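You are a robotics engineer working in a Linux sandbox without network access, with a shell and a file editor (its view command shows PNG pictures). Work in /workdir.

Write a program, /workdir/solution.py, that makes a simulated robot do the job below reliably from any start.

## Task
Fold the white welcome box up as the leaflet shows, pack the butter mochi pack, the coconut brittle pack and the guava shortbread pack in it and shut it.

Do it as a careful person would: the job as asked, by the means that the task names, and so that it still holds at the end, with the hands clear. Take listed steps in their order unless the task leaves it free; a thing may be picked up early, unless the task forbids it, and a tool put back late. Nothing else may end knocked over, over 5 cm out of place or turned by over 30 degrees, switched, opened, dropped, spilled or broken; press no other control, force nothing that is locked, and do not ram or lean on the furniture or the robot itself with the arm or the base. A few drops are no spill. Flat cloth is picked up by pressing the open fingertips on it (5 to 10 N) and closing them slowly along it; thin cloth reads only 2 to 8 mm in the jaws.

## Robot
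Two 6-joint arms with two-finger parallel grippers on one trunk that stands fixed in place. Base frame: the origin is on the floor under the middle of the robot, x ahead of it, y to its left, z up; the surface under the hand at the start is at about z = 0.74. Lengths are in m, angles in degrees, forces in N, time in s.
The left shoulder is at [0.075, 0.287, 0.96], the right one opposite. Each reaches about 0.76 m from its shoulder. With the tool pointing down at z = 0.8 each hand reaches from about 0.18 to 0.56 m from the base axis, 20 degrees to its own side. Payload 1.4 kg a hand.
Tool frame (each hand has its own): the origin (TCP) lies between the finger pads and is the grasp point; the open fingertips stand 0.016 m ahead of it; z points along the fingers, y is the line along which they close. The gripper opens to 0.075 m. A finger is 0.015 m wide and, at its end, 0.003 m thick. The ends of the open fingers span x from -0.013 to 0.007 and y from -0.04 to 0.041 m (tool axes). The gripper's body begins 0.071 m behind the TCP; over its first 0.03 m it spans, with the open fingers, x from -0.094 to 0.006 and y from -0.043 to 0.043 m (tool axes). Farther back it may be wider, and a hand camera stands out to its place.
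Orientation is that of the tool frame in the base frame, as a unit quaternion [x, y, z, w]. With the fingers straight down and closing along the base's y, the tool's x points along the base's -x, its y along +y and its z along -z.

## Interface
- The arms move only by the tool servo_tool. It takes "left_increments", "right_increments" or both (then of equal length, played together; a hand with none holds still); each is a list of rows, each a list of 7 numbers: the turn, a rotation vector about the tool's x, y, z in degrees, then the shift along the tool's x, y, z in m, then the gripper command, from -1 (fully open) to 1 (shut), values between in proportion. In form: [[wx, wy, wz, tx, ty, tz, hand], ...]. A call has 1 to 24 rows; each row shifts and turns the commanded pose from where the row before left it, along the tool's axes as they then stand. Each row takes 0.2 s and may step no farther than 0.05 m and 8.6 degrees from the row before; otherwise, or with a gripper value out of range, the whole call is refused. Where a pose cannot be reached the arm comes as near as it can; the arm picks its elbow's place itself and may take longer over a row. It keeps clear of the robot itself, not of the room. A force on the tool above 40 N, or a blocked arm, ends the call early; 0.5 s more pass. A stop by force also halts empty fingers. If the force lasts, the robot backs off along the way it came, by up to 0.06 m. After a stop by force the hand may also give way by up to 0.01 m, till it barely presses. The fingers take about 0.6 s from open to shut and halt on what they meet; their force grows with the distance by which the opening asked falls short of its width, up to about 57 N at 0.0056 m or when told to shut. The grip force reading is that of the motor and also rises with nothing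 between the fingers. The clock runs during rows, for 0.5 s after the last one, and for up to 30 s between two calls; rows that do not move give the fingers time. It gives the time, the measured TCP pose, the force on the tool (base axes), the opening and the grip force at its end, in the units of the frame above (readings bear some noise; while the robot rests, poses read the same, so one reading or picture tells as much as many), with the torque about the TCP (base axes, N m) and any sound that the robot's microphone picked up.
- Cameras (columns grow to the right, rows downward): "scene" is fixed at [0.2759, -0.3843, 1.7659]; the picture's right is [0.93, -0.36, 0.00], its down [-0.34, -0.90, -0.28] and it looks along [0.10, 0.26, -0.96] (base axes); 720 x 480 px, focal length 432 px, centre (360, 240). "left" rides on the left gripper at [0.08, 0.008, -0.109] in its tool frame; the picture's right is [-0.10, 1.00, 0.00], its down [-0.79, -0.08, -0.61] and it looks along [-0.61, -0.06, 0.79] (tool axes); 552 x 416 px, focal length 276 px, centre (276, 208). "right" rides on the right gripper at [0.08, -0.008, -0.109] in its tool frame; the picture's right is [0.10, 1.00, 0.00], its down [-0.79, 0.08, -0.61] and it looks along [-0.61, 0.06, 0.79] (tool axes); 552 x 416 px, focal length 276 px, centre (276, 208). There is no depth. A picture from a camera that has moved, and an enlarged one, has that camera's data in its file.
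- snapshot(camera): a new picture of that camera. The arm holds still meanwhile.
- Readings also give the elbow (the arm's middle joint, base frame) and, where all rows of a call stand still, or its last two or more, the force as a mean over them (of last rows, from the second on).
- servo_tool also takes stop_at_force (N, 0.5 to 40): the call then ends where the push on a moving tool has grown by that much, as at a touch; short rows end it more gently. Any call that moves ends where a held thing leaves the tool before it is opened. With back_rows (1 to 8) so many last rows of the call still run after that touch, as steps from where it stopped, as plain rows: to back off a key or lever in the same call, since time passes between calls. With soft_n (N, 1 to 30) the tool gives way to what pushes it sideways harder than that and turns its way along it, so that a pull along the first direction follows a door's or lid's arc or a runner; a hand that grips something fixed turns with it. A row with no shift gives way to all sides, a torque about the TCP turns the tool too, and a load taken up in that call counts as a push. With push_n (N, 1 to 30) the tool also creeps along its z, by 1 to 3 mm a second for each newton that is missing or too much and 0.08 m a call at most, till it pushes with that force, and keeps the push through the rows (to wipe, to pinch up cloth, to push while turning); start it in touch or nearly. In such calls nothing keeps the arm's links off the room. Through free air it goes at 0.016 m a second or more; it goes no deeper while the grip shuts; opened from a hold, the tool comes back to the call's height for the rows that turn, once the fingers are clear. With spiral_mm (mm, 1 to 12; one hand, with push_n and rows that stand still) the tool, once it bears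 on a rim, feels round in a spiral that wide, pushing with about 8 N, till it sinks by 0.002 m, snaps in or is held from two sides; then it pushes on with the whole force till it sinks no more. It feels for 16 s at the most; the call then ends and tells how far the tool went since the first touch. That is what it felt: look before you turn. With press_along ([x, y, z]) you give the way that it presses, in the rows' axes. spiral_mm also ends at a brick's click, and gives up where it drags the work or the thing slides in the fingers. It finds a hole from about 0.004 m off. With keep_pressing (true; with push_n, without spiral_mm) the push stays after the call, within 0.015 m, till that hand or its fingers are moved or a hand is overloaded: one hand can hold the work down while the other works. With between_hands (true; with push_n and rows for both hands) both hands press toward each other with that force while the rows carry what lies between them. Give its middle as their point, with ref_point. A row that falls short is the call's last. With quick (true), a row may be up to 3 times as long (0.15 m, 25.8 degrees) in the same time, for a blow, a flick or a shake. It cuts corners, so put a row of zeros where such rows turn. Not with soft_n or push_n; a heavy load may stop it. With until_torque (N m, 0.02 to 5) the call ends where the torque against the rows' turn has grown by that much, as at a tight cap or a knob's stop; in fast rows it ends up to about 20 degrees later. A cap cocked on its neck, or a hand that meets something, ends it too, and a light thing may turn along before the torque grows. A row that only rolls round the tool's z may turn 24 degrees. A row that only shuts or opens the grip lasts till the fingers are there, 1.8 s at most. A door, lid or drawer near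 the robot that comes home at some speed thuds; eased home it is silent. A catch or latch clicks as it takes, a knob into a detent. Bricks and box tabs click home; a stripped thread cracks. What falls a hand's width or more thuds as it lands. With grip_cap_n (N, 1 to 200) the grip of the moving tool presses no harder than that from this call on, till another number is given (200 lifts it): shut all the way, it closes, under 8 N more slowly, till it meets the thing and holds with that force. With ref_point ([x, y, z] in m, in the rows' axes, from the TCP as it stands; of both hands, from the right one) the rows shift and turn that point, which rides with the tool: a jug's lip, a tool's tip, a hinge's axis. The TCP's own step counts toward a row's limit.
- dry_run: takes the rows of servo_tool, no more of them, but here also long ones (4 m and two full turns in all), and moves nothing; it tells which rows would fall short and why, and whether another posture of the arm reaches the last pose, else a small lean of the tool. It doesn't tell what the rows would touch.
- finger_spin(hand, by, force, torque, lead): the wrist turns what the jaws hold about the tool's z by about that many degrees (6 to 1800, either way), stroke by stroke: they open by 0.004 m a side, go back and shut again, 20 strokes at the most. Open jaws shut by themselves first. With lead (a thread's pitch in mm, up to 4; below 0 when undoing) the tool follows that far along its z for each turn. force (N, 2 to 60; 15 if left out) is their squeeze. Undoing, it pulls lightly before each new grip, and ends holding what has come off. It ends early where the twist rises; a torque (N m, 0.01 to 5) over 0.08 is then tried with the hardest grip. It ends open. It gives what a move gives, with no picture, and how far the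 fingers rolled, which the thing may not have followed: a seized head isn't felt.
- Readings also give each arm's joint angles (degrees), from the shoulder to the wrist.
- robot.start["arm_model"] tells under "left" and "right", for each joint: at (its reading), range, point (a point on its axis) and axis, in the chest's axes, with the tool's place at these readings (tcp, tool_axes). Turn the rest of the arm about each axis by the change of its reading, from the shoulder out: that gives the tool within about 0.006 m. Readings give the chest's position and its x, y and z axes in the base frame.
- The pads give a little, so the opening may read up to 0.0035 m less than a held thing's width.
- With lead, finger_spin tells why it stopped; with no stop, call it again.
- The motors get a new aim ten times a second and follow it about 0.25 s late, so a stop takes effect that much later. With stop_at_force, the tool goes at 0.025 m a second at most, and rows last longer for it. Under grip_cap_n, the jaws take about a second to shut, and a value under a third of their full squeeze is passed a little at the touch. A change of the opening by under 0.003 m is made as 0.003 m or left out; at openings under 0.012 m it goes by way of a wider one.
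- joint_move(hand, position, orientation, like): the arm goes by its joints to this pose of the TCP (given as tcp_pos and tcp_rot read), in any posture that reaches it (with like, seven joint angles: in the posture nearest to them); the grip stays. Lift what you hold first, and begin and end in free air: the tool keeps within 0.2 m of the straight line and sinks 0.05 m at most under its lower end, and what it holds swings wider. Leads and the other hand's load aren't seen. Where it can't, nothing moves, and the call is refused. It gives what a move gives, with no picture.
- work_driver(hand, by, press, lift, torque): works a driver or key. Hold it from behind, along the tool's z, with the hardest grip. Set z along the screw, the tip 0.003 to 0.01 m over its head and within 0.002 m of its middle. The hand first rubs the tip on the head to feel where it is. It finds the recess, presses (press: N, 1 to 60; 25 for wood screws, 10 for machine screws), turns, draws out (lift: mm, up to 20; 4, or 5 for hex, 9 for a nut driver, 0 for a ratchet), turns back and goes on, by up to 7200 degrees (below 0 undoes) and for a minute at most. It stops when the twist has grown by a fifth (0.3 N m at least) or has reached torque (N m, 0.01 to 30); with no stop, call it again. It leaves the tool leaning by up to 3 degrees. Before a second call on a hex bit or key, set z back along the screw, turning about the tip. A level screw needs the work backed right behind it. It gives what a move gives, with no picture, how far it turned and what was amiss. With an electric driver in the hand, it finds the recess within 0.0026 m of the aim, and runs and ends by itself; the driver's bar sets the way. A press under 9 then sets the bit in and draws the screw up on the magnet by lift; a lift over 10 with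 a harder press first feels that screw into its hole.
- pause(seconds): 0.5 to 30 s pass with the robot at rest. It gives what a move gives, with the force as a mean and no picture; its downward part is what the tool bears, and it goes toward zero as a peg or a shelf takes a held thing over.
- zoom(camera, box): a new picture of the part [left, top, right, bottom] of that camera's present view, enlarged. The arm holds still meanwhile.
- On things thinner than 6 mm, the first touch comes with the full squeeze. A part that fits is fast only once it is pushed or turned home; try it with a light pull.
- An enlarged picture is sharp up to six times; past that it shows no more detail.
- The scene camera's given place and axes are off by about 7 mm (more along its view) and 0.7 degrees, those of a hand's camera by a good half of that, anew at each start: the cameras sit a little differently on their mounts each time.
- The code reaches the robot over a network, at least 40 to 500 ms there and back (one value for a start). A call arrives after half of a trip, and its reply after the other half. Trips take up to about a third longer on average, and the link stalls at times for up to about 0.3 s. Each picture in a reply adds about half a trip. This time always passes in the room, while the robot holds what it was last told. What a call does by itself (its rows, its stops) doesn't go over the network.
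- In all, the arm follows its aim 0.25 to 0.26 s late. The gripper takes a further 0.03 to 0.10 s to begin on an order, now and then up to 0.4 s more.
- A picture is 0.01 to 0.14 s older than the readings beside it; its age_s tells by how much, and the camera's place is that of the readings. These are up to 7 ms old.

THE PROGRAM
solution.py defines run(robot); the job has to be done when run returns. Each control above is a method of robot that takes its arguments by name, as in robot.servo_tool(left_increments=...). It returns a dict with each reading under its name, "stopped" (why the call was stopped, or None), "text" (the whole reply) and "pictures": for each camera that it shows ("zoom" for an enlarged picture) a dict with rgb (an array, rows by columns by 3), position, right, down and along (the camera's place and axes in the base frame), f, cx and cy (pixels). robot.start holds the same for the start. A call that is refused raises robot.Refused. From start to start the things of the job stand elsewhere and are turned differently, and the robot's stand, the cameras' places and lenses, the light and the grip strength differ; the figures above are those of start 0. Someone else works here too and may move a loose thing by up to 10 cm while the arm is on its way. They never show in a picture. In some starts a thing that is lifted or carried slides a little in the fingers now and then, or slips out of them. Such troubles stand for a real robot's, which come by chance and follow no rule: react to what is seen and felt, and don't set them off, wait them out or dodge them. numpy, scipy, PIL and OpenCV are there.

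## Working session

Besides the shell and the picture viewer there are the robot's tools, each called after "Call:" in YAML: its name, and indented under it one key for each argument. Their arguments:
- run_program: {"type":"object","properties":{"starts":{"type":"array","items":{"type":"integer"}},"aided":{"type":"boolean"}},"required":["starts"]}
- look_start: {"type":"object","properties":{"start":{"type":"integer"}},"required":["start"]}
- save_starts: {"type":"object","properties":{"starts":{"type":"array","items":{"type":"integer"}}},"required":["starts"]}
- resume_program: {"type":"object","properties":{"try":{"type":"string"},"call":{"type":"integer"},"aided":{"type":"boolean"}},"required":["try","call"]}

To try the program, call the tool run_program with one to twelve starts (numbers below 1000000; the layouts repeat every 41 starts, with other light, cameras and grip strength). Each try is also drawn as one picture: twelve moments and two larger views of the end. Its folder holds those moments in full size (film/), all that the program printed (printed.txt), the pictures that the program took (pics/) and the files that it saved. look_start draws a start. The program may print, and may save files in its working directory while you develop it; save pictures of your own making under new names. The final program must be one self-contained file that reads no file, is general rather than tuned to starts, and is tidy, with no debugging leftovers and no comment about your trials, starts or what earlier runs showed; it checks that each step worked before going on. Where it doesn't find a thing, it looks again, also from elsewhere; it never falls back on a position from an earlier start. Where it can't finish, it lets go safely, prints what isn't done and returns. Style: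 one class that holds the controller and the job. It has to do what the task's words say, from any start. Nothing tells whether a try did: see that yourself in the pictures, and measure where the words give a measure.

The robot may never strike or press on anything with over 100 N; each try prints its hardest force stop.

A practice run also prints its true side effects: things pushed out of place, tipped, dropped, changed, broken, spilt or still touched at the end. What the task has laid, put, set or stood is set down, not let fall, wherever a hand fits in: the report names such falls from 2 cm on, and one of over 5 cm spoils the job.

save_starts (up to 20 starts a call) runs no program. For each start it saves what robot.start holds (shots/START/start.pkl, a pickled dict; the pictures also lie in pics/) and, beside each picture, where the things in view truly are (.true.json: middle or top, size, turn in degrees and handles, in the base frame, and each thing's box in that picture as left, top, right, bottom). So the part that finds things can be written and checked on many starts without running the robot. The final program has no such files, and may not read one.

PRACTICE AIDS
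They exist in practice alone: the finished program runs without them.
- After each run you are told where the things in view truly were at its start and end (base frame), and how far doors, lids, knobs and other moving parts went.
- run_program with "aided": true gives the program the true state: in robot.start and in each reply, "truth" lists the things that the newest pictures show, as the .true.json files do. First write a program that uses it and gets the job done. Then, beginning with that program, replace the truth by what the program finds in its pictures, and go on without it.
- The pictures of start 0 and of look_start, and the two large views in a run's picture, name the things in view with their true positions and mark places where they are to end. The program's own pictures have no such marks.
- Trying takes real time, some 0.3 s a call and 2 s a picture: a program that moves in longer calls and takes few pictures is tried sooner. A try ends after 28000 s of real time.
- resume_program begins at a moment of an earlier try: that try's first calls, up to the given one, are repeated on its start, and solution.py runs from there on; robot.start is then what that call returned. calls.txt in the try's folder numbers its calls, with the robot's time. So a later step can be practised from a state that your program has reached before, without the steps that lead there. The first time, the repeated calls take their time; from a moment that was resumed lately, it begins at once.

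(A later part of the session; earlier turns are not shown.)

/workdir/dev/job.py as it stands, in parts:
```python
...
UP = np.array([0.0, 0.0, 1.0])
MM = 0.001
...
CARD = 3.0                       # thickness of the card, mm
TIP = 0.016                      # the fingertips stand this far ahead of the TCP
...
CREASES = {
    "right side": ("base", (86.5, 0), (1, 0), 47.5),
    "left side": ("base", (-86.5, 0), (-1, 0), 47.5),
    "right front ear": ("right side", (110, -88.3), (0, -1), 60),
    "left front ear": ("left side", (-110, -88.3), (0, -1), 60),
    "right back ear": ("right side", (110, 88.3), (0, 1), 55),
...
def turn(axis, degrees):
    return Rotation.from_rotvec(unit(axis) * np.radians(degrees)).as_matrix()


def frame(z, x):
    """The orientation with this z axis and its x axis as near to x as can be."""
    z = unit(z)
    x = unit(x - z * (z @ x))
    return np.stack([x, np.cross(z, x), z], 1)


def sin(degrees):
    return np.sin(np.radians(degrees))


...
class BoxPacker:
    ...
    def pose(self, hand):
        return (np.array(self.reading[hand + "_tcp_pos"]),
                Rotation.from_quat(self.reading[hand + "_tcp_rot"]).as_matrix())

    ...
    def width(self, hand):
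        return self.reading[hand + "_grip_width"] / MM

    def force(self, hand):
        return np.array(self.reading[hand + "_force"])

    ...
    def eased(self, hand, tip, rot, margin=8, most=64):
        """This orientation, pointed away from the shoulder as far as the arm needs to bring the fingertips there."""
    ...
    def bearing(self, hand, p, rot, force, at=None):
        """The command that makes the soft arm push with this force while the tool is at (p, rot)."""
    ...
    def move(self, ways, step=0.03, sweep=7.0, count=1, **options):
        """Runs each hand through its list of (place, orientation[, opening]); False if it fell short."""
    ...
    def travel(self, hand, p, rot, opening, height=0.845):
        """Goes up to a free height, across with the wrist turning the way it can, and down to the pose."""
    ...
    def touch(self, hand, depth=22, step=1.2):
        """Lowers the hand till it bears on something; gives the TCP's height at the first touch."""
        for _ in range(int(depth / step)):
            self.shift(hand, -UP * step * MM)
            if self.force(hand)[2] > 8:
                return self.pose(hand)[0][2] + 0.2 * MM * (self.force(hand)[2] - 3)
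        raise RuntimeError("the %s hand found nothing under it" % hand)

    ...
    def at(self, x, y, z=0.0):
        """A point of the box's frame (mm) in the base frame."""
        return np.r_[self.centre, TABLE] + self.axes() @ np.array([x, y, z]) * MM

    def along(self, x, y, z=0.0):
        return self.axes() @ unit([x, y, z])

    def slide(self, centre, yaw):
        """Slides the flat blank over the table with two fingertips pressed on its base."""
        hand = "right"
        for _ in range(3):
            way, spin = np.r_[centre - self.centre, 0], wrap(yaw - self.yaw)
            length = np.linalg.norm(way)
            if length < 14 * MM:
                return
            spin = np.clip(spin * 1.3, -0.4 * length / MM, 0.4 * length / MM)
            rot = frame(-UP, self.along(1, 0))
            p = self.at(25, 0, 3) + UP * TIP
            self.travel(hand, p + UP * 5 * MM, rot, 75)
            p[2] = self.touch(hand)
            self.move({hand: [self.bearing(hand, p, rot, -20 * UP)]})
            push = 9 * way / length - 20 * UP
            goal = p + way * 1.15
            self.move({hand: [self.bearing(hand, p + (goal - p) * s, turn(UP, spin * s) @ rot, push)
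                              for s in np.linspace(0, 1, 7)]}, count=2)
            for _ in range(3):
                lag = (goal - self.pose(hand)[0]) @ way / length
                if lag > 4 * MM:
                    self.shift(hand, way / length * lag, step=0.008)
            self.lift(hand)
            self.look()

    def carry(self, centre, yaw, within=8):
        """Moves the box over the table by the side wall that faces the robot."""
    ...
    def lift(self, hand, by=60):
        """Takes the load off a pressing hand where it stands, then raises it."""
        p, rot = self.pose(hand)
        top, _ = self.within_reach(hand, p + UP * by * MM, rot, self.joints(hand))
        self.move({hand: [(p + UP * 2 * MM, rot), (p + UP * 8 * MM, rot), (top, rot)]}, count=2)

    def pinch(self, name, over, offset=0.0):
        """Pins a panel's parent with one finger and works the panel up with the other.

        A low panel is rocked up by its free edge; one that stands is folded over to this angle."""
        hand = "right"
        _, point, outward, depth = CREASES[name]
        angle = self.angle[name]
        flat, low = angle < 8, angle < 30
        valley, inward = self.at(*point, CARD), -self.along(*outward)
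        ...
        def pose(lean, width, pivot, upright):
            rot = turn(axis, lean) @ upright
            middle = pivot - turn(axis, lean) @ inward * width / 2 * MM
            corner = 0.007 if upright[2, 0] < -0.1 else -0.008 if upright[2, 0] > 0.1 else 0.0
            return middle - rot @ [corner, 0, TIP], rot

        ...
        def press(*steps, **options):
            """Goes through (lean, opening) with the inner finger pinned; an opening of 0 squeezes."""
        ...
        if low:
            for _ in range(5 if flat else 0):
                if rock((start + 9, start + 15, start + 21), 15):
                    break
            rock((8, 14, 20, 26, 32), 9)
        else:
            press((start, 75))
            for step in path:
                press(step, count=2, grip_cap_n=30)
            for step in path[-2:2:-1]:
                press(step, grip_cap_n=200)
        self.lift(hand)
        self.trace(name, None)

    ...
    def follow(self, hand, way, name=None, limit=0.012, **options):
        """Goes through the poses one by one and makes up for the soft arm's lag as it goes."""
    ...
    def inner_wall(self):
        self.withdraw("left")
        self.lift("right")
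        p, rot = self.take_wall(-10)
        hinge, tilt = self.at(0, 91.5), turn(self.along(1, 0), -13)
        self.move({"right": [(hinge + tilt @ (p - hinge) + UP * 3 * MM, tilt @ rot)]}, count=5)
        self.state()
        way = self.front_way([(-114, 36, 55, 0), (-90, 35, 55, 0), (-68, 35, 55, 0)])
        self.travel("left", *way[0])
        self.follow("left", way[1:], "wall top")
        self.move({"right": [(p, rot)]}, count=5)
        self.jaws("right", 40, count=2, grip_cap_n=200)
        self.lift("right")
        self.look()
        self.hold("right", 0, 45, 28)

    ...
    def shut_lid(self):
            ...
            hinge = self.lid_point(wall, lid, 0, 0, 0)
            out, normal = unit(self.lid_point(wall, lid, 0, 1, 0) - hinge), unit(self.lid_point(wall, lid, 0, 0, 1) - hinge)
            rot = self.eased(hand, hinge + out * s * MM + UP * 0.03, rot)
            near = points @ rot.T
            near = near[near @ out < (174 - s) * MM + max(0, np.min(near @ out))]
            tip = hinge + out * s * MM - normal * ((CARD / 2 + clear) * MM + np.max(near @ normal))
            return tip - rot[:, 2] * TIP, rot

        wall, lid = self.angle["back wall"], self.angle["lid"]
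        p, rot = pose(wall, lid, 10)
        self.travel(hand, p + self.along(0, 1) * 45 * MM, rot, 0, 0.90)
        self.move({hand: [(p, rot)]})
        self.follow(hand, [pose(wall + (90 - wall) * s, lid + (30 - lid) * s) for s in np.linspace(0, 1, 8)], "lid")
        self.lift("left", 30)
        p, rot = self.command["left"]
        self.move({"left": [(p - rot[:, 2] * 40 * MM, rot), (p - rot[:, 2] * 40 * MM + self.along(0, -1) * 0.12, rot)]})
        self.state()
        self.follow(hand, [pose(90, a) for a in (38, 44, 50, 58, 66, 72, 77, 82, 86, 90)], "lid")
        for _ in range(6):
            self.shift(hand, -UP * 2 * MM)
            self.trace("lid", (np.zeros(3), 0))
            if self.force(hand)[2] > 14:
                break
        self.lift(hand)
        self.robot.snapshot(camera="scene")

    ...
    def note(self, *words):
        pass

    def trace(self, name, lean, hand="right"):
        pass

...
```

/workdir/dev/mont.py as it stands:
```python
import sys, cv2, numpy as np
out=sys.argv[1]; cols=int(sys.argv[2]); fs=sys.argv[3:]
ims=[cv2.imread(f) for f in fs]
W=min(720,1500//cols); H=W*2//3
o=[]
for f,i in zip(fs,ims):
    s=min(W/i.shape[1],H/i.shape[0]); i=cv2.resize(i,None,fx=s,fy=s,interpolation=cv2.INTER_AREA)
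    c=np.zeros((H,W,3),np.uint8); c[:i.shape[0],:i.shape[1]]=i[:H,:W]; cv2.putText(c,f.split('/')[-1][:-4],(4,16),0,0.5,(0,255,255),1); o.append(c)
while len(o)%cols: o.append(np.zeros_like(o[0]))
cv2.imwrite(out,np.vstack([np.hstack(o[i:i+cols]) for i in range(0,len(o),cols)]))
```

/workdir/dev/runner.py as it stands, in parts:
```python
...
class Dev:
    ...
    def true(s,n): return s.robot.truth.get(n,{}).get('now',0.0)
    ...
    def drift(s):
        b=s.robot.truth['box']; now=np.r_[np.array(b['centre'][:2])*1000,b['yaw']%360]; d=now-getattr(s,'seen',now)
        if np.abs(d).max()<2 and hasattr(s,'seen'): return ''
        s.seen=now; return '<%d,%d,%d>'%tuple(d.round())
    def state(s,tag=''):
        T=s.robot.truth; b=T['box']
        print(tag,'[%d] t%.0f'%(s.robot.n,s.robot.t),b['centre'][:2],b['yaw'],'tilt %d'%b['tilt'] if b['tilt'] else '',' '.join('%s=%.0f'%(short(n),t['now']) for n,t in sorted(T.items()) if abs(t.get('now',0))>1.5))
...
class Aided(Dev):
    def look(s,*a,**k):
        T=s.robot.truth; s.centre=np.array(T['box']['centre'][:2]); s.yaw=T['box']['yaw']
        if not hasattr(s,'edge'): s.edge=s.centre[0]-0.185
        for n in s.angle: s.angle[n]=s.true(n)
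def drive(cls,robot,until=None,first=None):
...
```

```bash
cd /workdir; python3 - <<'E'
s=open('dev/job.py').read()
a=s.index('        self.lift("left", 30)'); b=s.index('        self.state()\n        self.follow(hand, [pose(90, a)')
s=s[:a]+'''        p, rot = self.pose("left")
        self.move({"left": [(p + UP * 3 * MM, rot), (p - rot[:, 2] * 40 * MM + UP * 45 * MM, rot),
                            (p - rot[:, 2] * 40 * MM + UP * 55 * MM + self.along(0, -1) * 0.12, rot)]}, count=2)
'''+s[b:]
open('dev/job.py','w').write(s)
E
```

```text
(no output)
```

Call:
resume_program:
  try: "062_start5"
  call: 981
  aided: true

```text
start 5: the program ran to its end; ended at 1449 s after 25 calls; force stops 1, the hardest at 44 N; side effects: wb box lid is still touched; picture: runs/065_start5/film.png
truly, at the start (base frame, m): white welcome box middle [0.519, -0.19, 0.741], turned 170.0 degrees; butter mochi pack middle [0.431, 0.134, 0.751], turned 91.0 degrees; white welcome box inside top [0.519, -0.191, 0.743], turned 170.0 degrees; coconut brittle pack middle [0.577, 0.183, 0.749], turned -99.0 degrees; guava shortbread pack middle [0.583, 0.083, 0.75], turned -98.0 degrees; white welcome box right side middle [0.41, -0.171, 0.741], turned to 0.0 degrees (shut 90.0, open 0.0); white welcome box right front ear middle [0.43, -0.056, 0.741], turned to -0.0 degrees (shut 90.0, open 0.0); white welcome box inner wall middle [0.547, -0.022, 0.741], turned to 0.0 degrees (shut 90.0, open 0.0); white welcome box right back ear middle [0.391, -0.285, 0.741], turned to 0.0 degrees (shut 90.0, open 0.0); white welcome box wall top middle [0.543, -0.049, 0.741], turned to -0.0 degrees (shut 90.0, open 0.0); white welcome box front wall middle [0.538, -0.076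, 0.741], turned to -0.0 degrees (shut 90.0, open 0.0); white welcome box back wall middle [0.5, -0.304, 0.741], turned to -0.0 degrees (shut 90.0, open 0.0); white welcome box right lid wing middle [0.382, -0.399, 0.741], turned to 0.0 degrees (shut 90.0, open 0.0); white welcome box left front ear middle [0.648, -0.092, 0.741], turned to -0.0 degrees (shut 90.0, open 0.0)
truly, at the end (base frame, m): white welcome box middle [0.454, 0.034, 0.741], turned -177.0 degrees; butter mochi pack middle [0.434, 0.15, 0.751], turned 92.0 degrees; white welcome box inside top [0.454, 0.033, 0.743], turned -177.0 degrees; coconut brittle pack middle [0.577, 0.183, 0.749], turned -99.0 degrees; guava shortbread pack middle [0.601, 0.088, 0.75], turned -99.0 degrees; white welcome box lid middle [0.461, -0.085, 0.849], turned to 72.2 degrees (shut 90.0, open 0.0); white welcome box left lid wing middle [0.54, -0.062, 0.849], turned to 94.7 degrees (shut 90.0, open 0.0); white welcome box lid flap middle [0.459, -0.051, 0.93], turned to 92.8 degrees (shut 90.0, open 0.0); white welcome box wall top middle [0.449, 0.123, 0.789], turned to 93.6 degrees (shut 90.0, open 0.0); white welcome box inner wall middle [0.45, 0.119, 0.765], turned to 85.5 degrees (shut 90.0, open 0.0); white welcome box front wall middle [0.449, 0.126, 0.766], turned to 89.4 degrees (shut 90.0, open 0.0); white welcome box left side middle [0.54, 0.039, 0.766], turned to 91.6 degrees (shut 90.0, open 0.0); white welcome box right lid wing middle [0.378, -0.07, 0.849], turned to 90.6 degrees (shut 90.0, open 0.0); white welcome box left back ear middle [0.518, -0.051, 0.765], turned to 88.0 degrees (shut 90.0, open 0.0); white welcome box back wall middle [0.46, -0.078, 0.753], turned to 27.6 degrees (shut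 90.0, open 0.0); white welcome box right side middle [0.368, 0.03, 0.766], turned to 89.6 degrees (shut 90.0, open 0.0)
truly, parts that move: white welcome box right side turns from 90 (shut) to 0 (open) degrees: 0 at the start, 0 to 89.6 on the way, 89.6 at the end; white welcome box right front ear turns from 90 (shut) to 0 (open) degrees: -0 at the start, -0 to -0 on the way, -0 at the end; white welcome box inner wall turns from 90 (shut) to 0 (open) degrees: 0 at the start, 0 to 85.5 on the way, 85.5 at the end; white welcome box right back ear turns from 90 (shut) to 0 (open) degrees: 0 at the start, 0 to 101.9 on the way, 98.2 at the end; white welcome box wall top turns from 90 (shut) to 0 (open) degrees: -0 at the start, -0 to 93.6 on the way, 93.6 at the end; white welcome box front wall turns from 90 (shut) to 0 (open) degrees: -0 at the start, -0 to 89.4 on the way, 89.4 at the end; white welcome box back wall turns from 90 (shut) to 0 (open) degrees: -0 at the start, -0 to 90.5 on the way, 27.6 at the end; white welcome box right lid wing turns from 90 (shut) to 0 (open) degrees: 0 at the start, 0 to 90.9 on the way, 90.6 at the end
 >>982 right : row 19 (row 19: joint 4 at its end ; short by 0.017 m and 3.0 degrees)
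18,-2 w89,94 f90 d4 F-1; 18,0 w89,94 f90 d2 F-2; 43,3 w89,94 f90 d2 F-0; 54,6 w89,94 f90 d2 F-2; 66,8 w89,94 f90 d0 F-3; 78,10 w89,94 f90 d1 F1; 90,10 w89,94 f90 d1 F1; 90,26 w89,94 f90 d4 F-1;  [992] t1435 [0.445, -0.042] -173.0  bw=71 fw=89 iw=86 lbe=89 lfe=90 llw=94 ls=92 l=15 lf=90 rbe=88 rfe=90 rlw=89 rs=90 wt=94
72,15 w89,94 f90 d1 F1<-11,105,4>; 65,18 w89,94 f90 d2 F7<-2,25,0>; 46,45 w89,94 f90 d3 F7; 28,76 w89,94 f90 d2 F4; 12,92 w88,94 f90 d2 F6; 7,96 w88,94 f95 d9 F17; 7,96 w88,94 f105 d16 F27; 7,96 w89,94 f114 d20 F34<1,7,0>;  >>1001 stopped in row 1 (right hand): the force on the tool passed its limit at 44 N 
9,95 w89,94 f105 d33 F11<-1,10,-1>; 9,95 w90,95 f102 d38 F36<8,18,-5>; 9,96 w91,95 f102 d0 F34; == shut_lid [1006] t1449 [0.454, 0.034] -177.0  bw=28 fw=89 iw=86 lbe=88 lfe=90 llw=95 ls=92 l=72 lf=93 rbe=98 rfe=90 rlw=91 rs=90 wt=94
```

```bash
cd /workdir; python3 - <<'E'
s=open('dev/job.py').read()
a=s.index('        p, rot = self.pose("left")\n        self.move({"left": [(p + UP * 3'); b=s.index('        self.state()\n        self.follow(hand, [pose(90, a)')
s=s[:a]+s[b:]
s=s.replace('''        wall, lid = self.angle["back wall"], self.angle["lid"]
''','''        wall, lid = self.angle["back wall"], self.angle["lid"]
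        self.lift("left", 70)
        tip = self.at(0, -88, 51)
        rot = self.eased("left", tip + UP * 0.03, turn(self.along(1, 0), 40) @ frame(-UP, self.along(1, 0)))
        self.travel("left", tip - rot[:, 2] * TIP + UP * 10 * MM, rot, 0)
        self.touch("left")
        self.move({"left": [self.bearing("left", self.pose("left")[0], rot, -14 * UP)]}, count=2)
        self.note(self.pose("left")[0] + rot[:, 2] * TIP - tip)
        self.robot.snapshot(camera="left")
''')
s=s.replace('''        self.lift(hand)
        self.robot.snapshot(camera="scene")''','''        self.robot.snapshot(camera="left")
        self.lift(hand)
        self.state()
        self.lift("left")
        self.robot.snapshot(camera="left")''')
open('dev/job.py','w').write(s)
E
```

```text
(no output)
```

Call:
resume_program:
  try: "062_start5"
  call: 981
  aided: true

```text
start 5: the program ran to its end; ended at 1462 s after 42 calls; force stops 0; side effects: wb box lid is still touched; picture: runs/066_start5/film.png
truly, at the start (base frame, m): white welcome box middle [0.519, -0.19, 0.741], turned 170.0 degrees; butter mochi pack middle [0.431, 0.134, 0.751], turned 91.0 degrees; white welcome box inside top [0.519, -0.191, 0.743], turned 170.0 degrees; coconut brittle pack middle [0.577, 0.183, 0.749], turned -99.0 degrees; guava shortbread pack middle [0.583, 0.083, 0.75], turned -98.0 degrees; white welcome box right side middle [0.41, -0.171, 0.741], turned to 0.0 degrees (shut 90.0, open 0.0); white welcome box right front ear middle [0.43, -0.056, 0.741], turned to -0.0 degrees (shut 90.0, open 0.0); white welcome box inner wall middle [0.547, -0.022, 0.741], turned to 0.0 degrees (shut 90.0, open 0.0); white welcome box right back ear middle [0.391, -0.285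, 0.741], turned to 0.0 degrees (shut 90.0, open 0.0); white welcome box wall top middle [0.543, -0.049, 0.741], turned to -0.0 degrees (shut 90.0, open 0.0); white welcome box front wall middle [0.538, -0.076, 0.741], turned to -0.0 degrees (shut 90.0, open 0.0); white welcome box back wall middle [0.5, -0.304, 0.741], turned to -0.0 degrees (shut 90.0, open 0.0); white welcome box right lid wing middle [0.382, -0.399, 0.741], turned to 0.0 degrees (shut 90.0, open 0.0); white welcome box left front ear middle [0.648, -0.092, 0.741], turned to -0.0 degrees (shut 90.0, open 0.0)
truly, at the end (base frame, m): white welcome box middle [0.455, -0.132, 0.742], turned -176.0 degrees; butter mochi pack middle [0.431, 0.134, 0.751], turned 91.0 degrees; white welcome box inside top [0.455, -0.134, 0.743], turned -176.0 degrees; coconut brittle pack middle [0.577, 0.183, 0.749], turned -99.0 degrees; guava shortbread pack middle [0.583, 0.083, 0.75], turned -98.0 degrees; white welcome box lid flap middle [0.451, -0.073, 0.868], turned to 84.8 degrees (shut 90.0, open 0.0); white welcome box lid middle [0.457, -0.157, 0.836], turned to 64.1 degrees (shut 90.0, open 0.0); white welcome box wall top middle [0.45, -0.044, 0.789], turned to 93.6 degrees (shut 90.0, open 0.0); white welcome box front wall middle [0.449, -0.041, 0.766], turned to 89.4 degrees (shut 90.0, open 0.0); white welcome box inner wall middle [0.45, -0.048, 0.765], turned to 85.6 degrees (shut 90.0, open 0.0); white welcome box right lid wing middle [0.374, -0.15, 0.823], turned to 88.6 degrees (shut 90.0, open 0.0); white welcome box right side middle [0.369, -0.138, 0.766], turned to 89.6 degrees (shut 90.0, open 0.0); white welcome box left side middle [0.541, -0.127, 0.766], turned to 91.6 degrees (shut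 90.0, open 0.0); white welcome box back wall middle [0.461, -0.227, 0.765], turned to 82.7 degrees (shut 90.0, open 0.0); white welcome box right back ear middle [0.401, -0.225, 0.766], turned to 89.1 degrees (shut 90.0, open 0.0); white welcome box leaflet middle [0.804, 0.026, 0.873], turned -90.0 degrees
truly, parts that move: white welcome box right side turns from 90 (shut) to 0 (open) degrees: 0 at the start, 0 to 89.7 on the way, 89.6 at the end; white welcome box right front ear turns from 90 (shut) to 0 (open) degrees: -0 at the start, -0 to -0 on the way, -0 at the end; white welcome box inner wall turns from 90 (shut) to 0 (open) degrees: 0 at the start, 0 to 85.6 on the way, 85.6 at the end; white welcome box right back ear turns from 90 (shut) to 0 (open) degrees: 0 at the start, 0 to 90 on the way, 89.1 at the end; white welcome box wall top turns from 90 (shut) to 0 (open) degrees: -0 at the start, -0 to 93.6 on the way, 93.6 at the end; white welcome box front wall turns from 90 (shut) to 0 (open) degrees: -0 at the start, -0 to 90.4 on the way, 89.4 at the end; white welcome box back wall turns from 90 (shut) to 0 (open) degrees: -0 at the start, -0 to 90.5 on the way, 82.7 at the end; white welcome box right lid wing turns from 90 (shut) to 0 (open) degrees: 0 at the start, 0 to 88.6 on the way, 88.6 at the end
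   [-0.001  0.001  0.002]
 >>998 right : row 19 (row 19: joint 4 at its end ; short by 0.019 m and 3.0 degrees)
19,-2 w89,94 f90 d5 F-2; 32,1 w89,94 f90 d3 F-2; 43,3 w89,94 f90 d1 F0; 54,6 w89,94 f90 d1 F-3; 66,8 w89,94 f90 d2 F-1; 78,10 w89,94 f90 d2 F-1; 90,10 w89,94 f90 d3 F-2; 90,28 w89,94 f90 d2 F-2;  [1007] t1448 [0.455, -0.132] -176.0  bw=90 fw=89 iw=86 lbe=88 lfe=90 llw=94 ls=92 l=28 lf=90 rbe=90 rfe=90 rlw=89 rs=90 wt=94
90,36 w89,94 f90 d2 F3; 90,43 w89,94 f90 d1 F2; 90,49 w89,94 f90 d1 F0; 90,57 w89,94 f90 d1 F2; 90,66 w89,94 f90 d1 F2; 90,71 w89,94 f90 d2 F2; 90,76 w89,94 f90 d1 F3; 90,76 w89,94 f90 d9 F17; 86,81 w89,94 f85 d15 F24; 86,81 w89,94 f85 d19 F29; 86,81 w89,94 f85 d0 F30;  [1020] t1459 [0.455, -0.132] -176.0  bw=83 fw=89 iw=86 lbe=89 lfe=90 llw=94 ls=92 l=64 lf=85 rbe=89 rfe=90 rlw=89 rs=90 wt=94
== shut_lid [1023] t1462 [0.455, -0.132] -176.0  bw=83 fw=89 iw=86 lbe=89 lfe=90 llw=94 ls=92 l=64 lf=85 rbe=89 rfe=90 rlw=89 rs=90 wt=94
```

```bash
cd /workdir; python3 - <<'E'
s=open('dev/job.py').read()
s=s.replace("tip = self.at(0, -88, 51)","tip = self.at(0, -83, 52)").replace('turn(self.along(1, 0), 40) @ frame(-UP, self.along(1, 0)))\n        self.travel("left"','turn(self.along(1, 0), 48) @ frame(-UP, self.along(1, 0)))\n        self.travel("left"')
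s=s.replace('''for a in (38, 44, 50, 58, 66, 72, 77, 82, 86, 90)], "lid")
''','''for a in (38, 44, 50, 58, 66, 72, 77, 80, 83)], "lid")
        self.robot.snapshot(camera="left")
        p, rot = self.pose("left")
        self.move({"left": [(p + UP * 2 * MM, rot), (p - rot[:, 2] * 60 * MM, rot)]}, count=2)
        self.follow(hand, [pose(90, a) for a in (86, 90)], "lid")
''')
s=s.replace('''        self.lift(hand)
        self.state()
        self.lift("left")''','''        self.lift(hand, 130)
        self.state()
        self.robot.pause(seconds=10)''')
open('dev/job.py','w').write(s)
E
```

```text
(no output)
```

Call:
resume_program:
  try: "062_start5"
  call: 981
  aided: true

```text
start 5: the program ran to its end; ended at 1478 s after 51 calls; force stops 0; side effects: wb box lid is still touched; picture: runs/067_start5/film.png
truly, at the start (base frame, m): white welcome box middle [0.519, -0.19, 0.741], turned 170.0 degrees; butter mochi pack middle [0.431, 0.134, 0.751], turned 91.0 degrees; white welcome box inside top [0.519, -0.191, 0.743], turned 170.0 degrees; coconut brittle pack middle [0.577, 0.183, 0.749], turned -99.0 degrees; guava shortbread pack middle [0.583, 0.083, 0.75], turned -98.0 degrees; white welcome box right side middle [0.41, -0.171, 0.741], turned to 0.0 degrees (shut 90.0, open 0.0); white welcome box right front ear middle [0.43, -0.056, 0.741], turned to -0.0 degrees (shut 90.0, open 0.0); white welcome box inner wall middle [0.547, -0.022, 0.741], turned to 0.0 degrees (shut 90.0, open 0.0); white welcome box right back ear middle [0.391, -0.285, 0.741], turned to 0.0 degrees (shut 90.0, open 0.0); white welcome box wall top middle [0.543, -0.049, 0.741], turned to -0.0 degrees (shut 90.0, open 0.0); white welcome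 box front wall middle [0.538, -0.076, 0.741], turned to -0.0 degrees (shut 90.0, open 0.0); white welcome box back wall middle [0.5, -0.304, 0.741], turned to -0.0 degrees (shut 90.0, open 0.0); white welcome box right lid wing middle [0.382, -0.399, 0.741], turned to 0.0 degrees (shut 90.0, open 0.0); white welcome box left front ear middle [0.648, -0.092, 0.741], turned to -0.0 degrees (shut 90.0, open 0.0)
truly, at the end (base frame, m): white welcome box middle [0.449, -0.119, 0.741], turned -177.0 degrees; butter mochi pack middle [0.431, 0.134, 0.751], turned 91.0 degrees; white welcome box inside top [0.449, -0.121, 0.743], turned -177.0 degrees; coconut brittle pack middle [0.577, 0.183, 0.749], turned -99.0 degrees; guava shortbread pack middle [0.583, 0.083, 0.75], turned -98.0 degrees; white welcome box lid flap middle [0.448, -0.099, 0.932], turned to 10.5 degrees (shut 90.0, open 0.0); white welcome box wall top middle [0.444, -0.031, 0.789], turned to 93.9 degrees (shut 90.0, open 0.0); white welcome box front wall middle [0.444, -0.027, 0.766], turned to 89.4 degrees (shut 90.0, open 0.0); white welcome box inner wall middle [0.444, -0.034, 0.765], turned to 85.2 degrees (shut 90.0, open 0.0); white welcome box lid middle [0.451, -0.17, 0.854], turned to 58.0 degrees (shut 90.0, open 0.0); white welcome box right front ear middle [0.387, -0.034, 0.766], turned to 89.6 degrees (shut 90.0, open 0.0); white welcome box right lid wing middle [0.368, -0.158, 0.844], turned to 88.6 degrees (shut 90.0, open 0.0); white welcome box left lid wing middle [0.531, -0.149, 0.844], turned to 93.9 degrees (shut 90.0, open 0.0); white welcome box left side middle [0.534, -0.114, 0.766], turned to 91.6 degrees (shut 90.0, open 0.0); white welcome box right side middle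 [0.362, -0.124, 0.766], turned to 89.6 degrees (shut 90.0, open 0.0); white welcome box right back ear middle [0.394, -0.211, 0.766], turned to 88.4 degrees (shut 90.0, open 0.0)
truly, parts that move: white welcome box right side turns from 90 (shut) to 0 (open) degrees: 0 at the start, 0 to 89.6 on the way, 89.6 at the end; white welcome box right front ear turns from 90 (shut) to 0 (open) degrees: -0 at the start, -0 to 89.6 on the way, 89.6 at the end; white welcome box inner wall turns from 90 (shut) to 0 (open) degrees: 0 at the start, 0 to 85.5 on the way, 85.2 at the end; white welcome box right back ear turns from 90 (shut) to 0 (open) degrees: 0 at the start, 0 to 90 on the way, 88.4 at the end; white welcome box wall top turns from 90 (shut) to 0 (open) degrees: -0 at the start, -0 to 93.9 on the way, 93.9 at the end; white welcome box front wall turns from 90 (shut) to 0 (open) degrees: -0 at the start, -0 to 89.5 on the way, 89.4 at the end; white welcome box back wall turns from 90 (shut) to 0 (open) degrees: -0 at the start, -0 to 90.5 on the way, 71.9 at the end; white welcome box right lid wing turns from 90 (shut) to 0 (open) degrees: 0 at the start, 0 to 88.6 on the way, 88.6 at the end
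   [ 0.001 -0.002  0.001]
 >>1000 right : row 19 (row 19: joint 4 at its end ; short by 0.018 m and 3.0 degrees)
18,-2 w89,94 f90 d5 F-2; 31,0 w89,94 f90 d1 F-2; 42,3 w89,94 f90 d2 F-0; 54,6 w89,94 f90 d1 F-2; 66,8 w89,94 f90 d2 F-0; 78,10 w89,94 f90 d1 F-2; 90,10 w89,94 f90 d1 F0; 90,26 w89,94 f90 d3 F-1;  [1009] t1449 [0.455, -0.131] -176.0  bw=90 fw=90 iw=86 lbe=88 lfe=90 llw=94 ls=92 l=26 lf=90 rbe=90 rfe=90 rlw=89 rs=90 wt=94
90,35 w89,94 f90 d2 F2; 90,42 w89,94 f90 d1 F2; 90,49 w89,94 f90 d2 F0; 90,57 w89,94 f90 d2 F2; 90,65 w89,94 f90 d1 F0; 90,70 w89,94 f90 d2 F3; 90,73 w89,94 f90 d5 F10; 86,78 w89,94 f84 d9 F16; 86,78 w89,94 f84 d14 F26; 88,87 w89,94 f46 d3 F2<-5,10,0>; 88,90 w89,94 f22 d4 F8; 87,91 w89,94 f12 d0 F8; 87,92 w89,94 f6 d0 F9; 87,92 w89,94 f-3 d0 F11; 87,92 w89,94 f-8 d0 F13; 87,93 w89,94 f-22 d0 F15;  [1029] t1466 [0.449, -0.119] -177.0  bw=72 fw=89 iw=85 lbe=89 lfe=90 llw=94 ls=92 l=58 lf=10 rbe=88 rfe=90 rlw=89 rs=90 wt=94
== shut_lid [1032] t1478 [0.449, -0.119] -177.0  bw=72 fw=89 iw=85 lbe=89 lfe=90 llw=94 ls=92 l=58 lf=10 rbe=88 rfe=90 rlw=89 rs=90 wt=94
```

```bash
cd /workdir; ls runs/067_start5/pics runs/066_start5/pics; python3 dev/mont.py pics/a.png 2 runs/067_start5/pics/*left.png
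```

```text
runs/066_start5/pics:
1073_left.json
1073_left.png
1095_left.json
1095_left.png
1098_left.json
1098_left.png

runs/067_start5/pics:
1075_left.json
1075_left.png
1095_left.json
1095_left.png
1104_left.json
1104_left.png
1107_left.json
1107_left.png
```

View /workdir/pics/a.png

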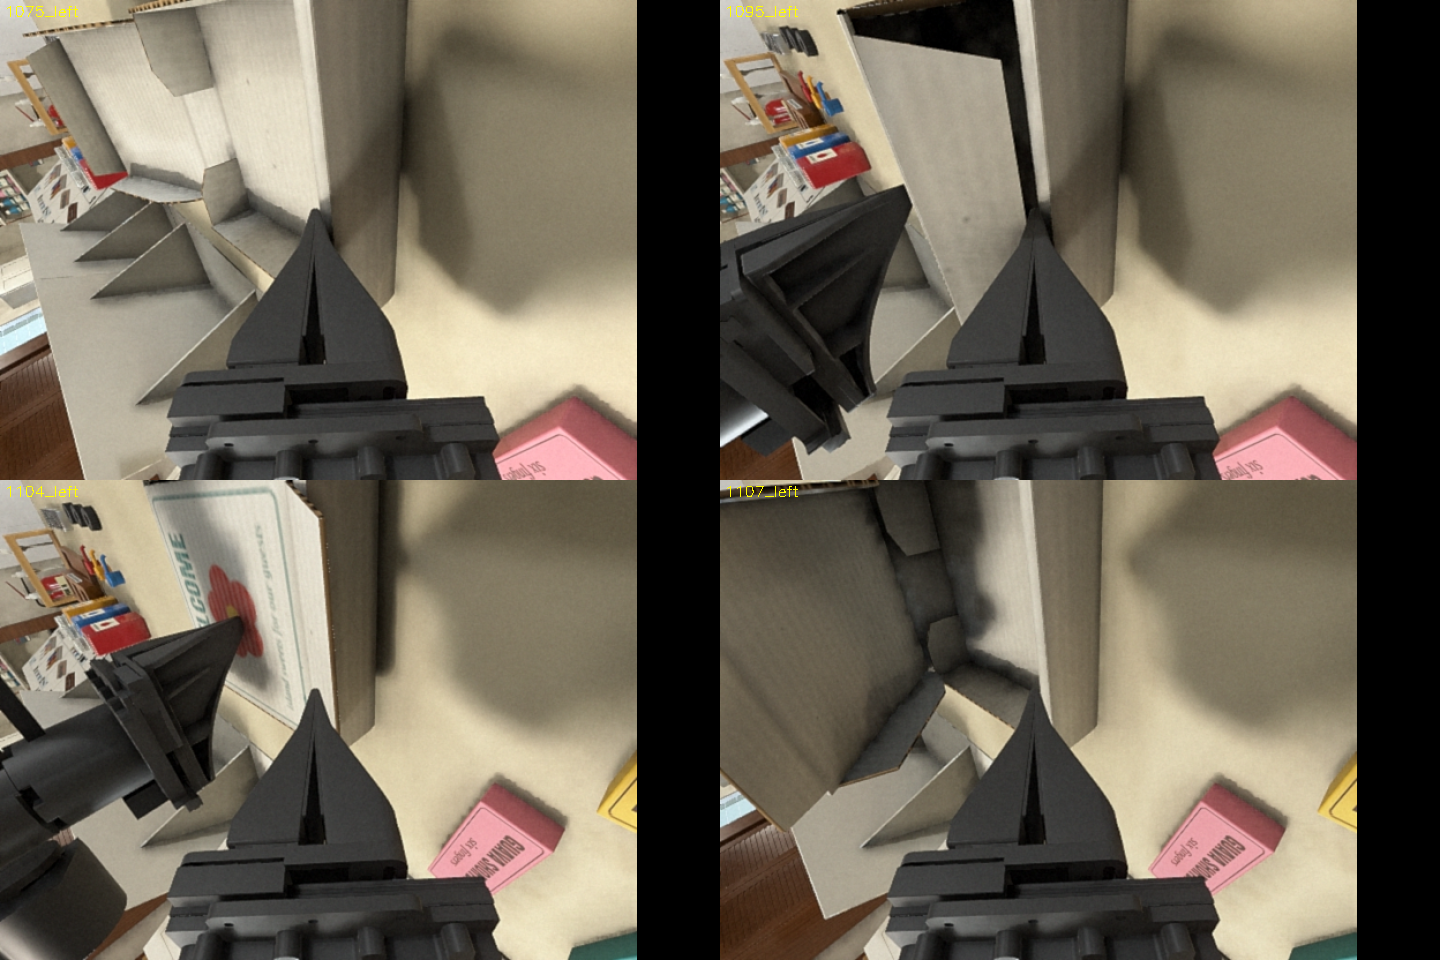

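```bash
cd /workdir; python3 - <<'E'
s=open('dev/job.py').read()
s=s.replace("def pinch(self, name, over, offset=0.0):","def pinch(self, name, over, offset=0.0, dwell=4):")
s=s.replace('''                press(step, count=2, grip_cap_n=30)
''','''                press(step, count=2, grip_cap_n=30)
            self.reading = self.robot.pause(seconds=dwell)
            self.trace(name, 99)
''')
open('dev/job.py','w').write(s)
E
cat > solution.py <<'E'
import sys; sys.path.insert(0,'/workdir/dev')
from job import *; from runner import *
class J(Aided,BoxPacker):
    def raise_lid(self):
        self.look()
        for dwell in (2,8,25):
            self.verbose=False
            self.pinch("lid flap",174,dwell=dwell); self.look(); print(dwell,self.true("lid flap"),end=' ')
            for t in (5,20): self.robot.pause(seconds=t); print(self.true("lid flap"),end=' ')
            print()
def run(robot): drive(J,robot,until='raise_lid')
E
```

```text
(no output)
```

Call:
resume_program:
  try: "061_start5"
  call: 951
  aided: true

```text
start 5: the program ran to its end; ended at 1556 s after 70 calls; force stops 0; side effects: none; picture: runs/068_start5/film.png
truly, at the start (base frame, m): white welcome box middle [0.519, -0.19, 0.741], turned 170.0 degrees; butter mochi pack middle [0.431, 0.134, 0.751], turned 91.0 degrees; white welcome box inside top [0.519, -0.191, 0.743], turned 170.0 degrees; coconut brittle pack middle [0.577, 0.183, 0.749], turned -99.0 degrees; guava shortbread pack middle [0.583, 0.083, 0.75], turned -98.0 degrees; white welcome box right side middle [0.41, -0.171, 0.741], turned to 0.0 degrees (shut 90.0, open 0.0); white welcome box right front ear middle [0.43, -0.056, 0.741], turned to -0.0 degrees (shut 90.0, open 0.0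); white welcome box inner wall middle [0.547, -0.022, 0.741], turned to 0.0 degrees (shut 90.0, open 0.0); white welcome box right back ear middle [0.391, -0.285, 0.741], turned to 0.0 degrees (shut 90.0, open 0.0); white welcome box wall top middle [0.543, -0.049, 0.741], turned to -0.0 degrees (shut 90.0, open 0.0); white welcome box front wall middle [0.538, -0.076, 0.741], turned to -0.0 degrees (shut 90.0, open 0.0); white welcome box back wall middle [0.5, -0.304, 0.741], turned to -0.0 degrees (shut 90.0, open 0.0); white welcome box right lid wing middle [0.382, -0.399, 0.741], turned to 0.0 degrees (shut 90.0, open 0.0); white welcome box left front ear middle [0.648, -0.092, 0.741], turned to -0.0 degrees (shut 90.0, open 0.0)
truly, at the end (base frame, m): white welcome box middle [0.453, -0.129, 0.742], turned -178.0 degrees; butter mochi pack middle [0.431, 0.134, 0.751], turned 91.0 degrees; white welcome box inside top [0.453, -0.131, 0.743], turned -178.0 degrees; coconut brittle pack middle [0.577, 0.183, 0.749], turned -99.0 degrees; guava shortbread pack middle [0.583, 0.083, 0.75], turned -98.0 degrees; white welcome box lid flap middle [0.465, -0.437, 0.761], turned to 103.6 degrees (shut 90.0, open 0.0); white welcome box lid middle [0.461, -0.355, 0.741], turned to 0.0 degrees (shut 90.0, open 0.0); white welcome box left lid wing middle [0.542, -0.356, 0.76], turned to 94.1 degrees (shut 90.0, open 0.0); white welcome box right lid wing middle [0.38, -0.362, 0.76], turned to 90.6 degrees (shut 90.0, open 0.0); white welcome box back wall middle [0.457, -0.245, 0.742], turned to -0.0 degrees (shut 90.0, open 0.0); white welcome box left back ear middle [0.515, -0.216, 0.765], turned to 87.5 degrees (shut 90.0, open 0.0); white welcome box right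 back ear middle [0.397, -0.223, 0.766], turned to 83.9 degrees (shut 90.0, open 0.0); red syrup bottle middle [0.61, -0.615, 0.803], turned -94.0 degrees; white welcome box left side middle [0.539, -0.126, 0.766], turned to 91.6 degrees (shut 90.0, open 0.0); white welcome box right side middle [0.366, -0.133, 0.766], turned to 89.6 degrees (shut 90.0, open 0.0); blue syrup bottle middle [0.61, -0.697, 0.803], turned -87.0 degrees
truly, parts that move: white welcome box right side turns from 90 (shut) to 0 (open) degrees: 0 at the start, 0 to 89.6 on the way, 89.6 at the end; white welcome box right front ear turns from 90 (shut) to 0 (open) degrees: -0 at the start, -0 to -0 on the way, -0 at the end; white welcome box inner wall turns from 90 (shut) to 0 (open) degrees: 0 at the start, 0 to 85.5 on the way, 85.5 at the end; white welcome box right back ear turns from 90 (shut) to 0 (open) degrees: 0 at the start, 0 to 84 on the way, 83.9 at the end; white welcome box wall top turns from 90 (shut) to 0 (open) degrees: -0 at the start, -0 to 93.6 on the way, 93.6 at the end; white welcome box front wall turns from 90 (shut) to 0 (open) degrees: -0 at the start, -0 to -0 on the way, -0 at the end; white welcome box back wall turns from 90 (shut) to 0 (open) degrees: -0 at the start, -0 to -0 on the way, -0 at the end; white welcome box right lid wing turns from 90 (shut) to 0 (open) degrees: 0 at the start, 0 to 90.7 on the way, 90.6 at the end
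2 100.6 100.6 100.6 
8 103.6 103.6 103.6 
25 103.6 103.6 103.6 
== raise_lid [1021] t1556 [0.453, -0.129] -178.0  fw=89 iw=86 lbe=88 lfe=90 llw=94 ls=92 lf=104 rbe=84 rfe=90 rlw=91 rs=90 wt=94
```

```bash
cd /workdir; python3 - <<'E'
s=open('dev/job.py').read()
s=s.replace("tip = self.at(0, -83, 52)","tip = self.at(0, -89, 52)")
s=s.replace('''        p, rot = self.pose("left")
        self.move({"left": [(p + UP * 2 * MM, rot), (p - rot[:, 2] * 60 * MM, rot)]}, count=2)
''','')
s=s.replace('''        self.lift(hand, 130)
        self.state()
        self.robot.pause(seconds=10)''','''        self.robot.pause(seconds=8)
        p, rot = self.pose("left")
        self.move({"left": [(p + UP * 2 * MM, rot), (p - rot[:, 2] * 60 * MM, rot)]}, count=2)
        self.lift(hand, 20)
        self.state()
        self.lift(hand, 110)
        self.state()
        self.robot.pause(seconds=10)''')
open('dev/job.py','w').write(s)
E
cat > solution.py <<'E'
import sys; sys.path.insert(0,'/workdir/dev')
from job import *; from runner import *
class J(Aided,BoxPacker): pass
def run(robot): drive(J,robot,first='raise_lid')
E
```

```text
(no output)
```

Call:
resume_program:
  try: "068_start5"
  call: 1021
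  aided: true

```text
start 5: the program ran to its end; ended at 1670 s after 82 calls; force stops 0; side effects: wb box lid is still touched; picture: runs/069_start5/film.png
truly, at the start (base frame, m): white welcome box middle [0.519, -0.19, 0.741], turned 170.0 degrees; butter mochi pack middle [0.431, 0.134, 0.751], turned 91.0 degrees; white welcome box inside top [0.519, -0.191, 0.743], turned 170.0 degrees; coconut brittle pack middle [0.577, 0.183, 0.749], turned -99.0 degrees; guava shortbread pack middle [0.583, 0.083, 0.75], turned -98.0 degrees; white welcome box right side middle [0.41, -0.171, 0.741], turned to 0.0 degrees (shut 90.0, open 0.0); white welcome box right front ear middle [0.43, -0.056, 0.741], turned to -0.0 degrees (shut 90.0, open 0.0); white welcome box inner wall middle [0.547, -0.022, 0.741], turned to 0.0 degrees (shut 90.0, open 0.0); white welcome box right back ear middle [0.391, -0.285, 0.741], turned to 0.0 degrees (shut 90.0, open 0.0); white welcome box wall top middle [0.543, -0.049, 0.741], turned to -0.0 degrees (shut 90.0, open 0.0); white welcome box front wall middle [0.538, -0.076, 0.741], turned to -0.0 degrees (shut 90.0, open 0.0); white welcome box back wall middle [0.5, -0.304, 0.741], turned to -0.0 degrees (shut 90.0, open 0.0); white welcome box right lid wing middle [0.382, -0.399, 0.741], turned to 0.0 degrees (shut 90.0, open 0.0); white welcome box left front ear middle [0.648, -0.092, 0.741], turned to -0.0 degrees (shut 90.0, open 0.0)
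truly, at the end (base frame, m): white welcome box middle [0.455, -0.132, 0.742], turned -176.0 degrees; butter mochi pack middle [0.431, 0.134, 0.751], turned 91.0 degrees; white welcome box inside top [0.455, -0.134, 0.743], turned -176.0 degrees; coconut brittle pack middle [0.577, 0.183, 0.749], turned -99.0 degrees; guava shortbread pack middle [0.583, 0.083, 0.75], turned -98.0 degrees; white welcome box lid flap middle [0.453, -0.102, 0.893], turned to 103.3 degrees (shut 90.0, open 0.0); white welcome box wall top middle [0.45, -0.044, 0.789], turned to 93.5 degrees (shut 90.0, open 0.0); white welcome box front wall middle [0.449, -0.04, 0.766], turned to 89.4 degrees (shut 90.0, open 0.0); white welcome box lid middle [0.457, -0.173, 0.849], turned to 58.7 degrees (shut 90.0, open 0.0); white welcome box inner wall middle [0.45, -0.048, 0.765], turned to 85.6 degrees (shut 90.0, open 0.0); white welcome box right front ear middle [0.392, -0.047, 0.766], turned to 89.6 degrees (shut 90.0, open 0.0); white welcome box right lid wing middle [0.374, -0.163, 0.838], turned to 88.4 degrees (shut 90.0, open 0.0); white welcome box left lid wing middle [0.537, -0.153, 0.838], turned to 93.8 degrees (shut 90.0, open 0.0); white welcome box right side middle [0.368, -0.137, 0.766], turned to 89.6 degrees (shut 90.0, open 0.0); white welcome box left side middle [0.541, -0.127, 0.766], turned to 91.5 degrees (shut 90.0, open 0.0); white welcome box back wall middle [0.461, -0.229, 0.765], turned to 76.5 degrees (shut 90.0, open 0.0)
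truly, parts that move: white welcome box right side turns from 90 (shut) to 0 (open) degrees: 0 at the start, 0 to 89.7 on the way, 89.6 at the end; white welcome box right front ear turns from 90 (shut) to 0 (open) degrees: -0 at the start, -0 to 89.6 on the way, 89.6 at the end; white welcome box inner wall turns from 90 (shut) to 0 (open) degrees: 0 at the start, 0 to 85.6 on the way, 85.6 at the end; white welcome box right back ear turns from 90 (shut) to 0 (open) degrees: 0 at the start, 0 to 90 on the way, 88.7 at the end; white welcome box wall top turns from 90 (shut) to 0 (open) degrees: -0 at the start, -0 to 93.6 on the way, 93.5 at the end; white welcome box front wall turns from 90 (shut) to 0 (open) degrees: -0 at the start, -0 to 90.5 on the way, 89.4 at the end; white welcome box back wall turns from 90 (shut) to 0 (open) degrees: -0 at the start, -0 to 90.5 on the way, 76.5 at the end; white welcome box right lid wing turns from 90 (shut) to 0 (open) degrees: 0 at the start, 0 to 90.7 on the way, 88.4 at the end
   w 2.8
 >>1043 right : row 2 (row 2: the arm would meet the other arm; short by 0.01 m and 2.0 degrees)
== raise_lid [1048] t1595 [0.455, -0.131] -176.0  bw=19 fw=89 iw=86 lbe=88 lfe=90 llw=94 ls=92 l=-2 lf=104 rbe=84 rfe=90 rlw=88 rs=90 wt=94
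   [-0.    -0.     0.001]
 >>1068 right : row 19 (row 19: joint 4 at its end ; short by 0.01 m and 2.0 degrees)
 [1077] t1630 [0.456, -0.134] -177.0  bw=90 fw=90 iw=86 lbe=88 lfe=90 llw=94 ls=92 l=29 lf=104 rbe=90 rfe=90 rlw=88 rs=90 wt=94
 [1099] t1656 [0.456, -0.134] -177.0  bw=88 fw=89 iw=86 lbe=90 lfe=90 llw=94 ls=92 l=87 lf=103 rbe=90 rfe=90 rlw=88 rs=90 wt=94
 [1100] t1658 [0.455, -0.132] -176.0  bw=77 fw=89 iw=86 lbe=90 lfe=90 llw=94 ls=92 l=59 lf=103 rbe=89 rfe=90 rlw=88 rs=90 wt=94
== shut_lid [1103] t1670 [0.455, -0.132] -176.0  bw=76 fw=89 iw=86 lbe=90 lfe=90 llw=94 ls=92 l=59 lf=103 rbe=89 rfe=90 rlw=88 rs=90 wt=94
```

```bash
cd /workdir; cat > dev/exp_flat.py <<'E'
from job import *; from runner import *
class J(Aided,BoxPacker):
    def trial(s,name,side,pitch,yaw,off,squeeze,step,load=26,n=3):
        hand='right'; s.look()
        _, point, outward, depth = CREASES[name]
        valley, inward = s.at(*point, CARD), -s.along(*outward)
        axis=np.cross(UP,inward); inset=75-depth-8
        upright=turn(UP,yaw)@turn(inward,pitch)@frame(-UP,side*axis)
        corner = 0.007 if upright[2, 0] < -0.05 else -0.008 if upright[2, 0] > 0.05 else 0.0
        def pose(lean,width,pivot):
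            rot=turn(axis,lean)@upright
            y=rot[:,1]*np.sign(rot[:,1]@inward)
            return pivot-y*width/2*MM-rot@[corner,0,TIP],rot
        pivot=valley+inward*inset*MM
        hs=[]
        for lean in (-9,5):
            p,rot=pose(lean,75,pivot); above=UP*(4-min(0,75*sin(lean)+3))*MM
            if hs: s.move({hand:[(s.command[hand][0]+UP*8*MM,rot),(p+above,rot)]})
            else: s.travel(hand,p+above,rot,75,0.80)
            hs.append(s.touch(hand)-p[2])
        level=-9+np.degrees((hs[0]-hs[1])/(75*MM)); pivot=pivot+UP*hs[1]; start=level+off; sink=0
        def press(lean,opening,width=None,**o):
            nonlocal sink
            p,rot=pose(lean,width or s.width(hand)-0.5,pivot-UP*sink)
            push=load*(0.2*inward*(lean>start+1)-UP)
            s.move({hand:[(*s.bearing(hand,p,rot,push,pivot),opening)]},**o)
            sink=np.clip(sink+0.1*MM*(load-s.force(hand)[2]),-3*MM,5*MM)
        out=[]
        for k in range(n):
            press(start,75,75,grip_cap_n=200)
            for _ in range(5):
                b=s.width(hand); press(start,0,count=3,grip_cap_n=squeeze)
                if b-s.width(hand)<1: break
            w0=s.width(hand); tr=['w%.0f:%.0f'%(w0,s.true(name))]
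            for lean in np.arange(start+step,level+11.1,step):
                press(lean,w0-6,sweep=4.5); tr.append('%.0f'%s.true(name))
                if s.width(hand)<w0-4: break
            ok=s.width(hand)>=w0-4
            out.append(','.join(tr)+('+' if ok else '-'))
            press(level+4,75,75,grip_cap_n=200)
            if ok: break
        s.lift(hand,15)
        # flatten
        p,rot=pose(0,75,valley-inward*(depth-12)*MM)
        s.move({hand:[(p+UP*25*MM,rot),(p+UP*4*MM,rot)]}); s.touch(hand); s.lift(hand,15)
        print(name[:5],side,'p',pitch,'y',yaw,'o',off,'q',squeeze,'s',step,'lev%.1f'%level,' | '.join(out),'r%.0f'%s.true(name),s.drift())
    def flap(s):
        s.verbose=False; s.look()
        s.carry(np.array([0.42,s.row+0.05]),180)
        for name in ('left lid wing','lid flap'):
            for v in [(0,0,0,15,3.6),(0,0,-1.5,15,4),(0,0,0,9,3.6),(0,0,0,15,11),(7,7,0,15,3.6),(7,-7,0,15,3.6),(-7,7,0,15,3.6),(-7,-7,0,15,3.6),(0,0,0,22,3.6),(0,0,0,15,3.6)]:
                s.look(); s.carry(np.array([0.42,s.row+0.05]),180,16)
                s.trial(name,1,*v)
E
cat > solution.py <<'E'
import sys; sys.path.insert(0,'/workdir/dev')
from exp_flat import *
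def run(robot): drive(J,robot,until='flap')
E
```

```text
(no output)
```

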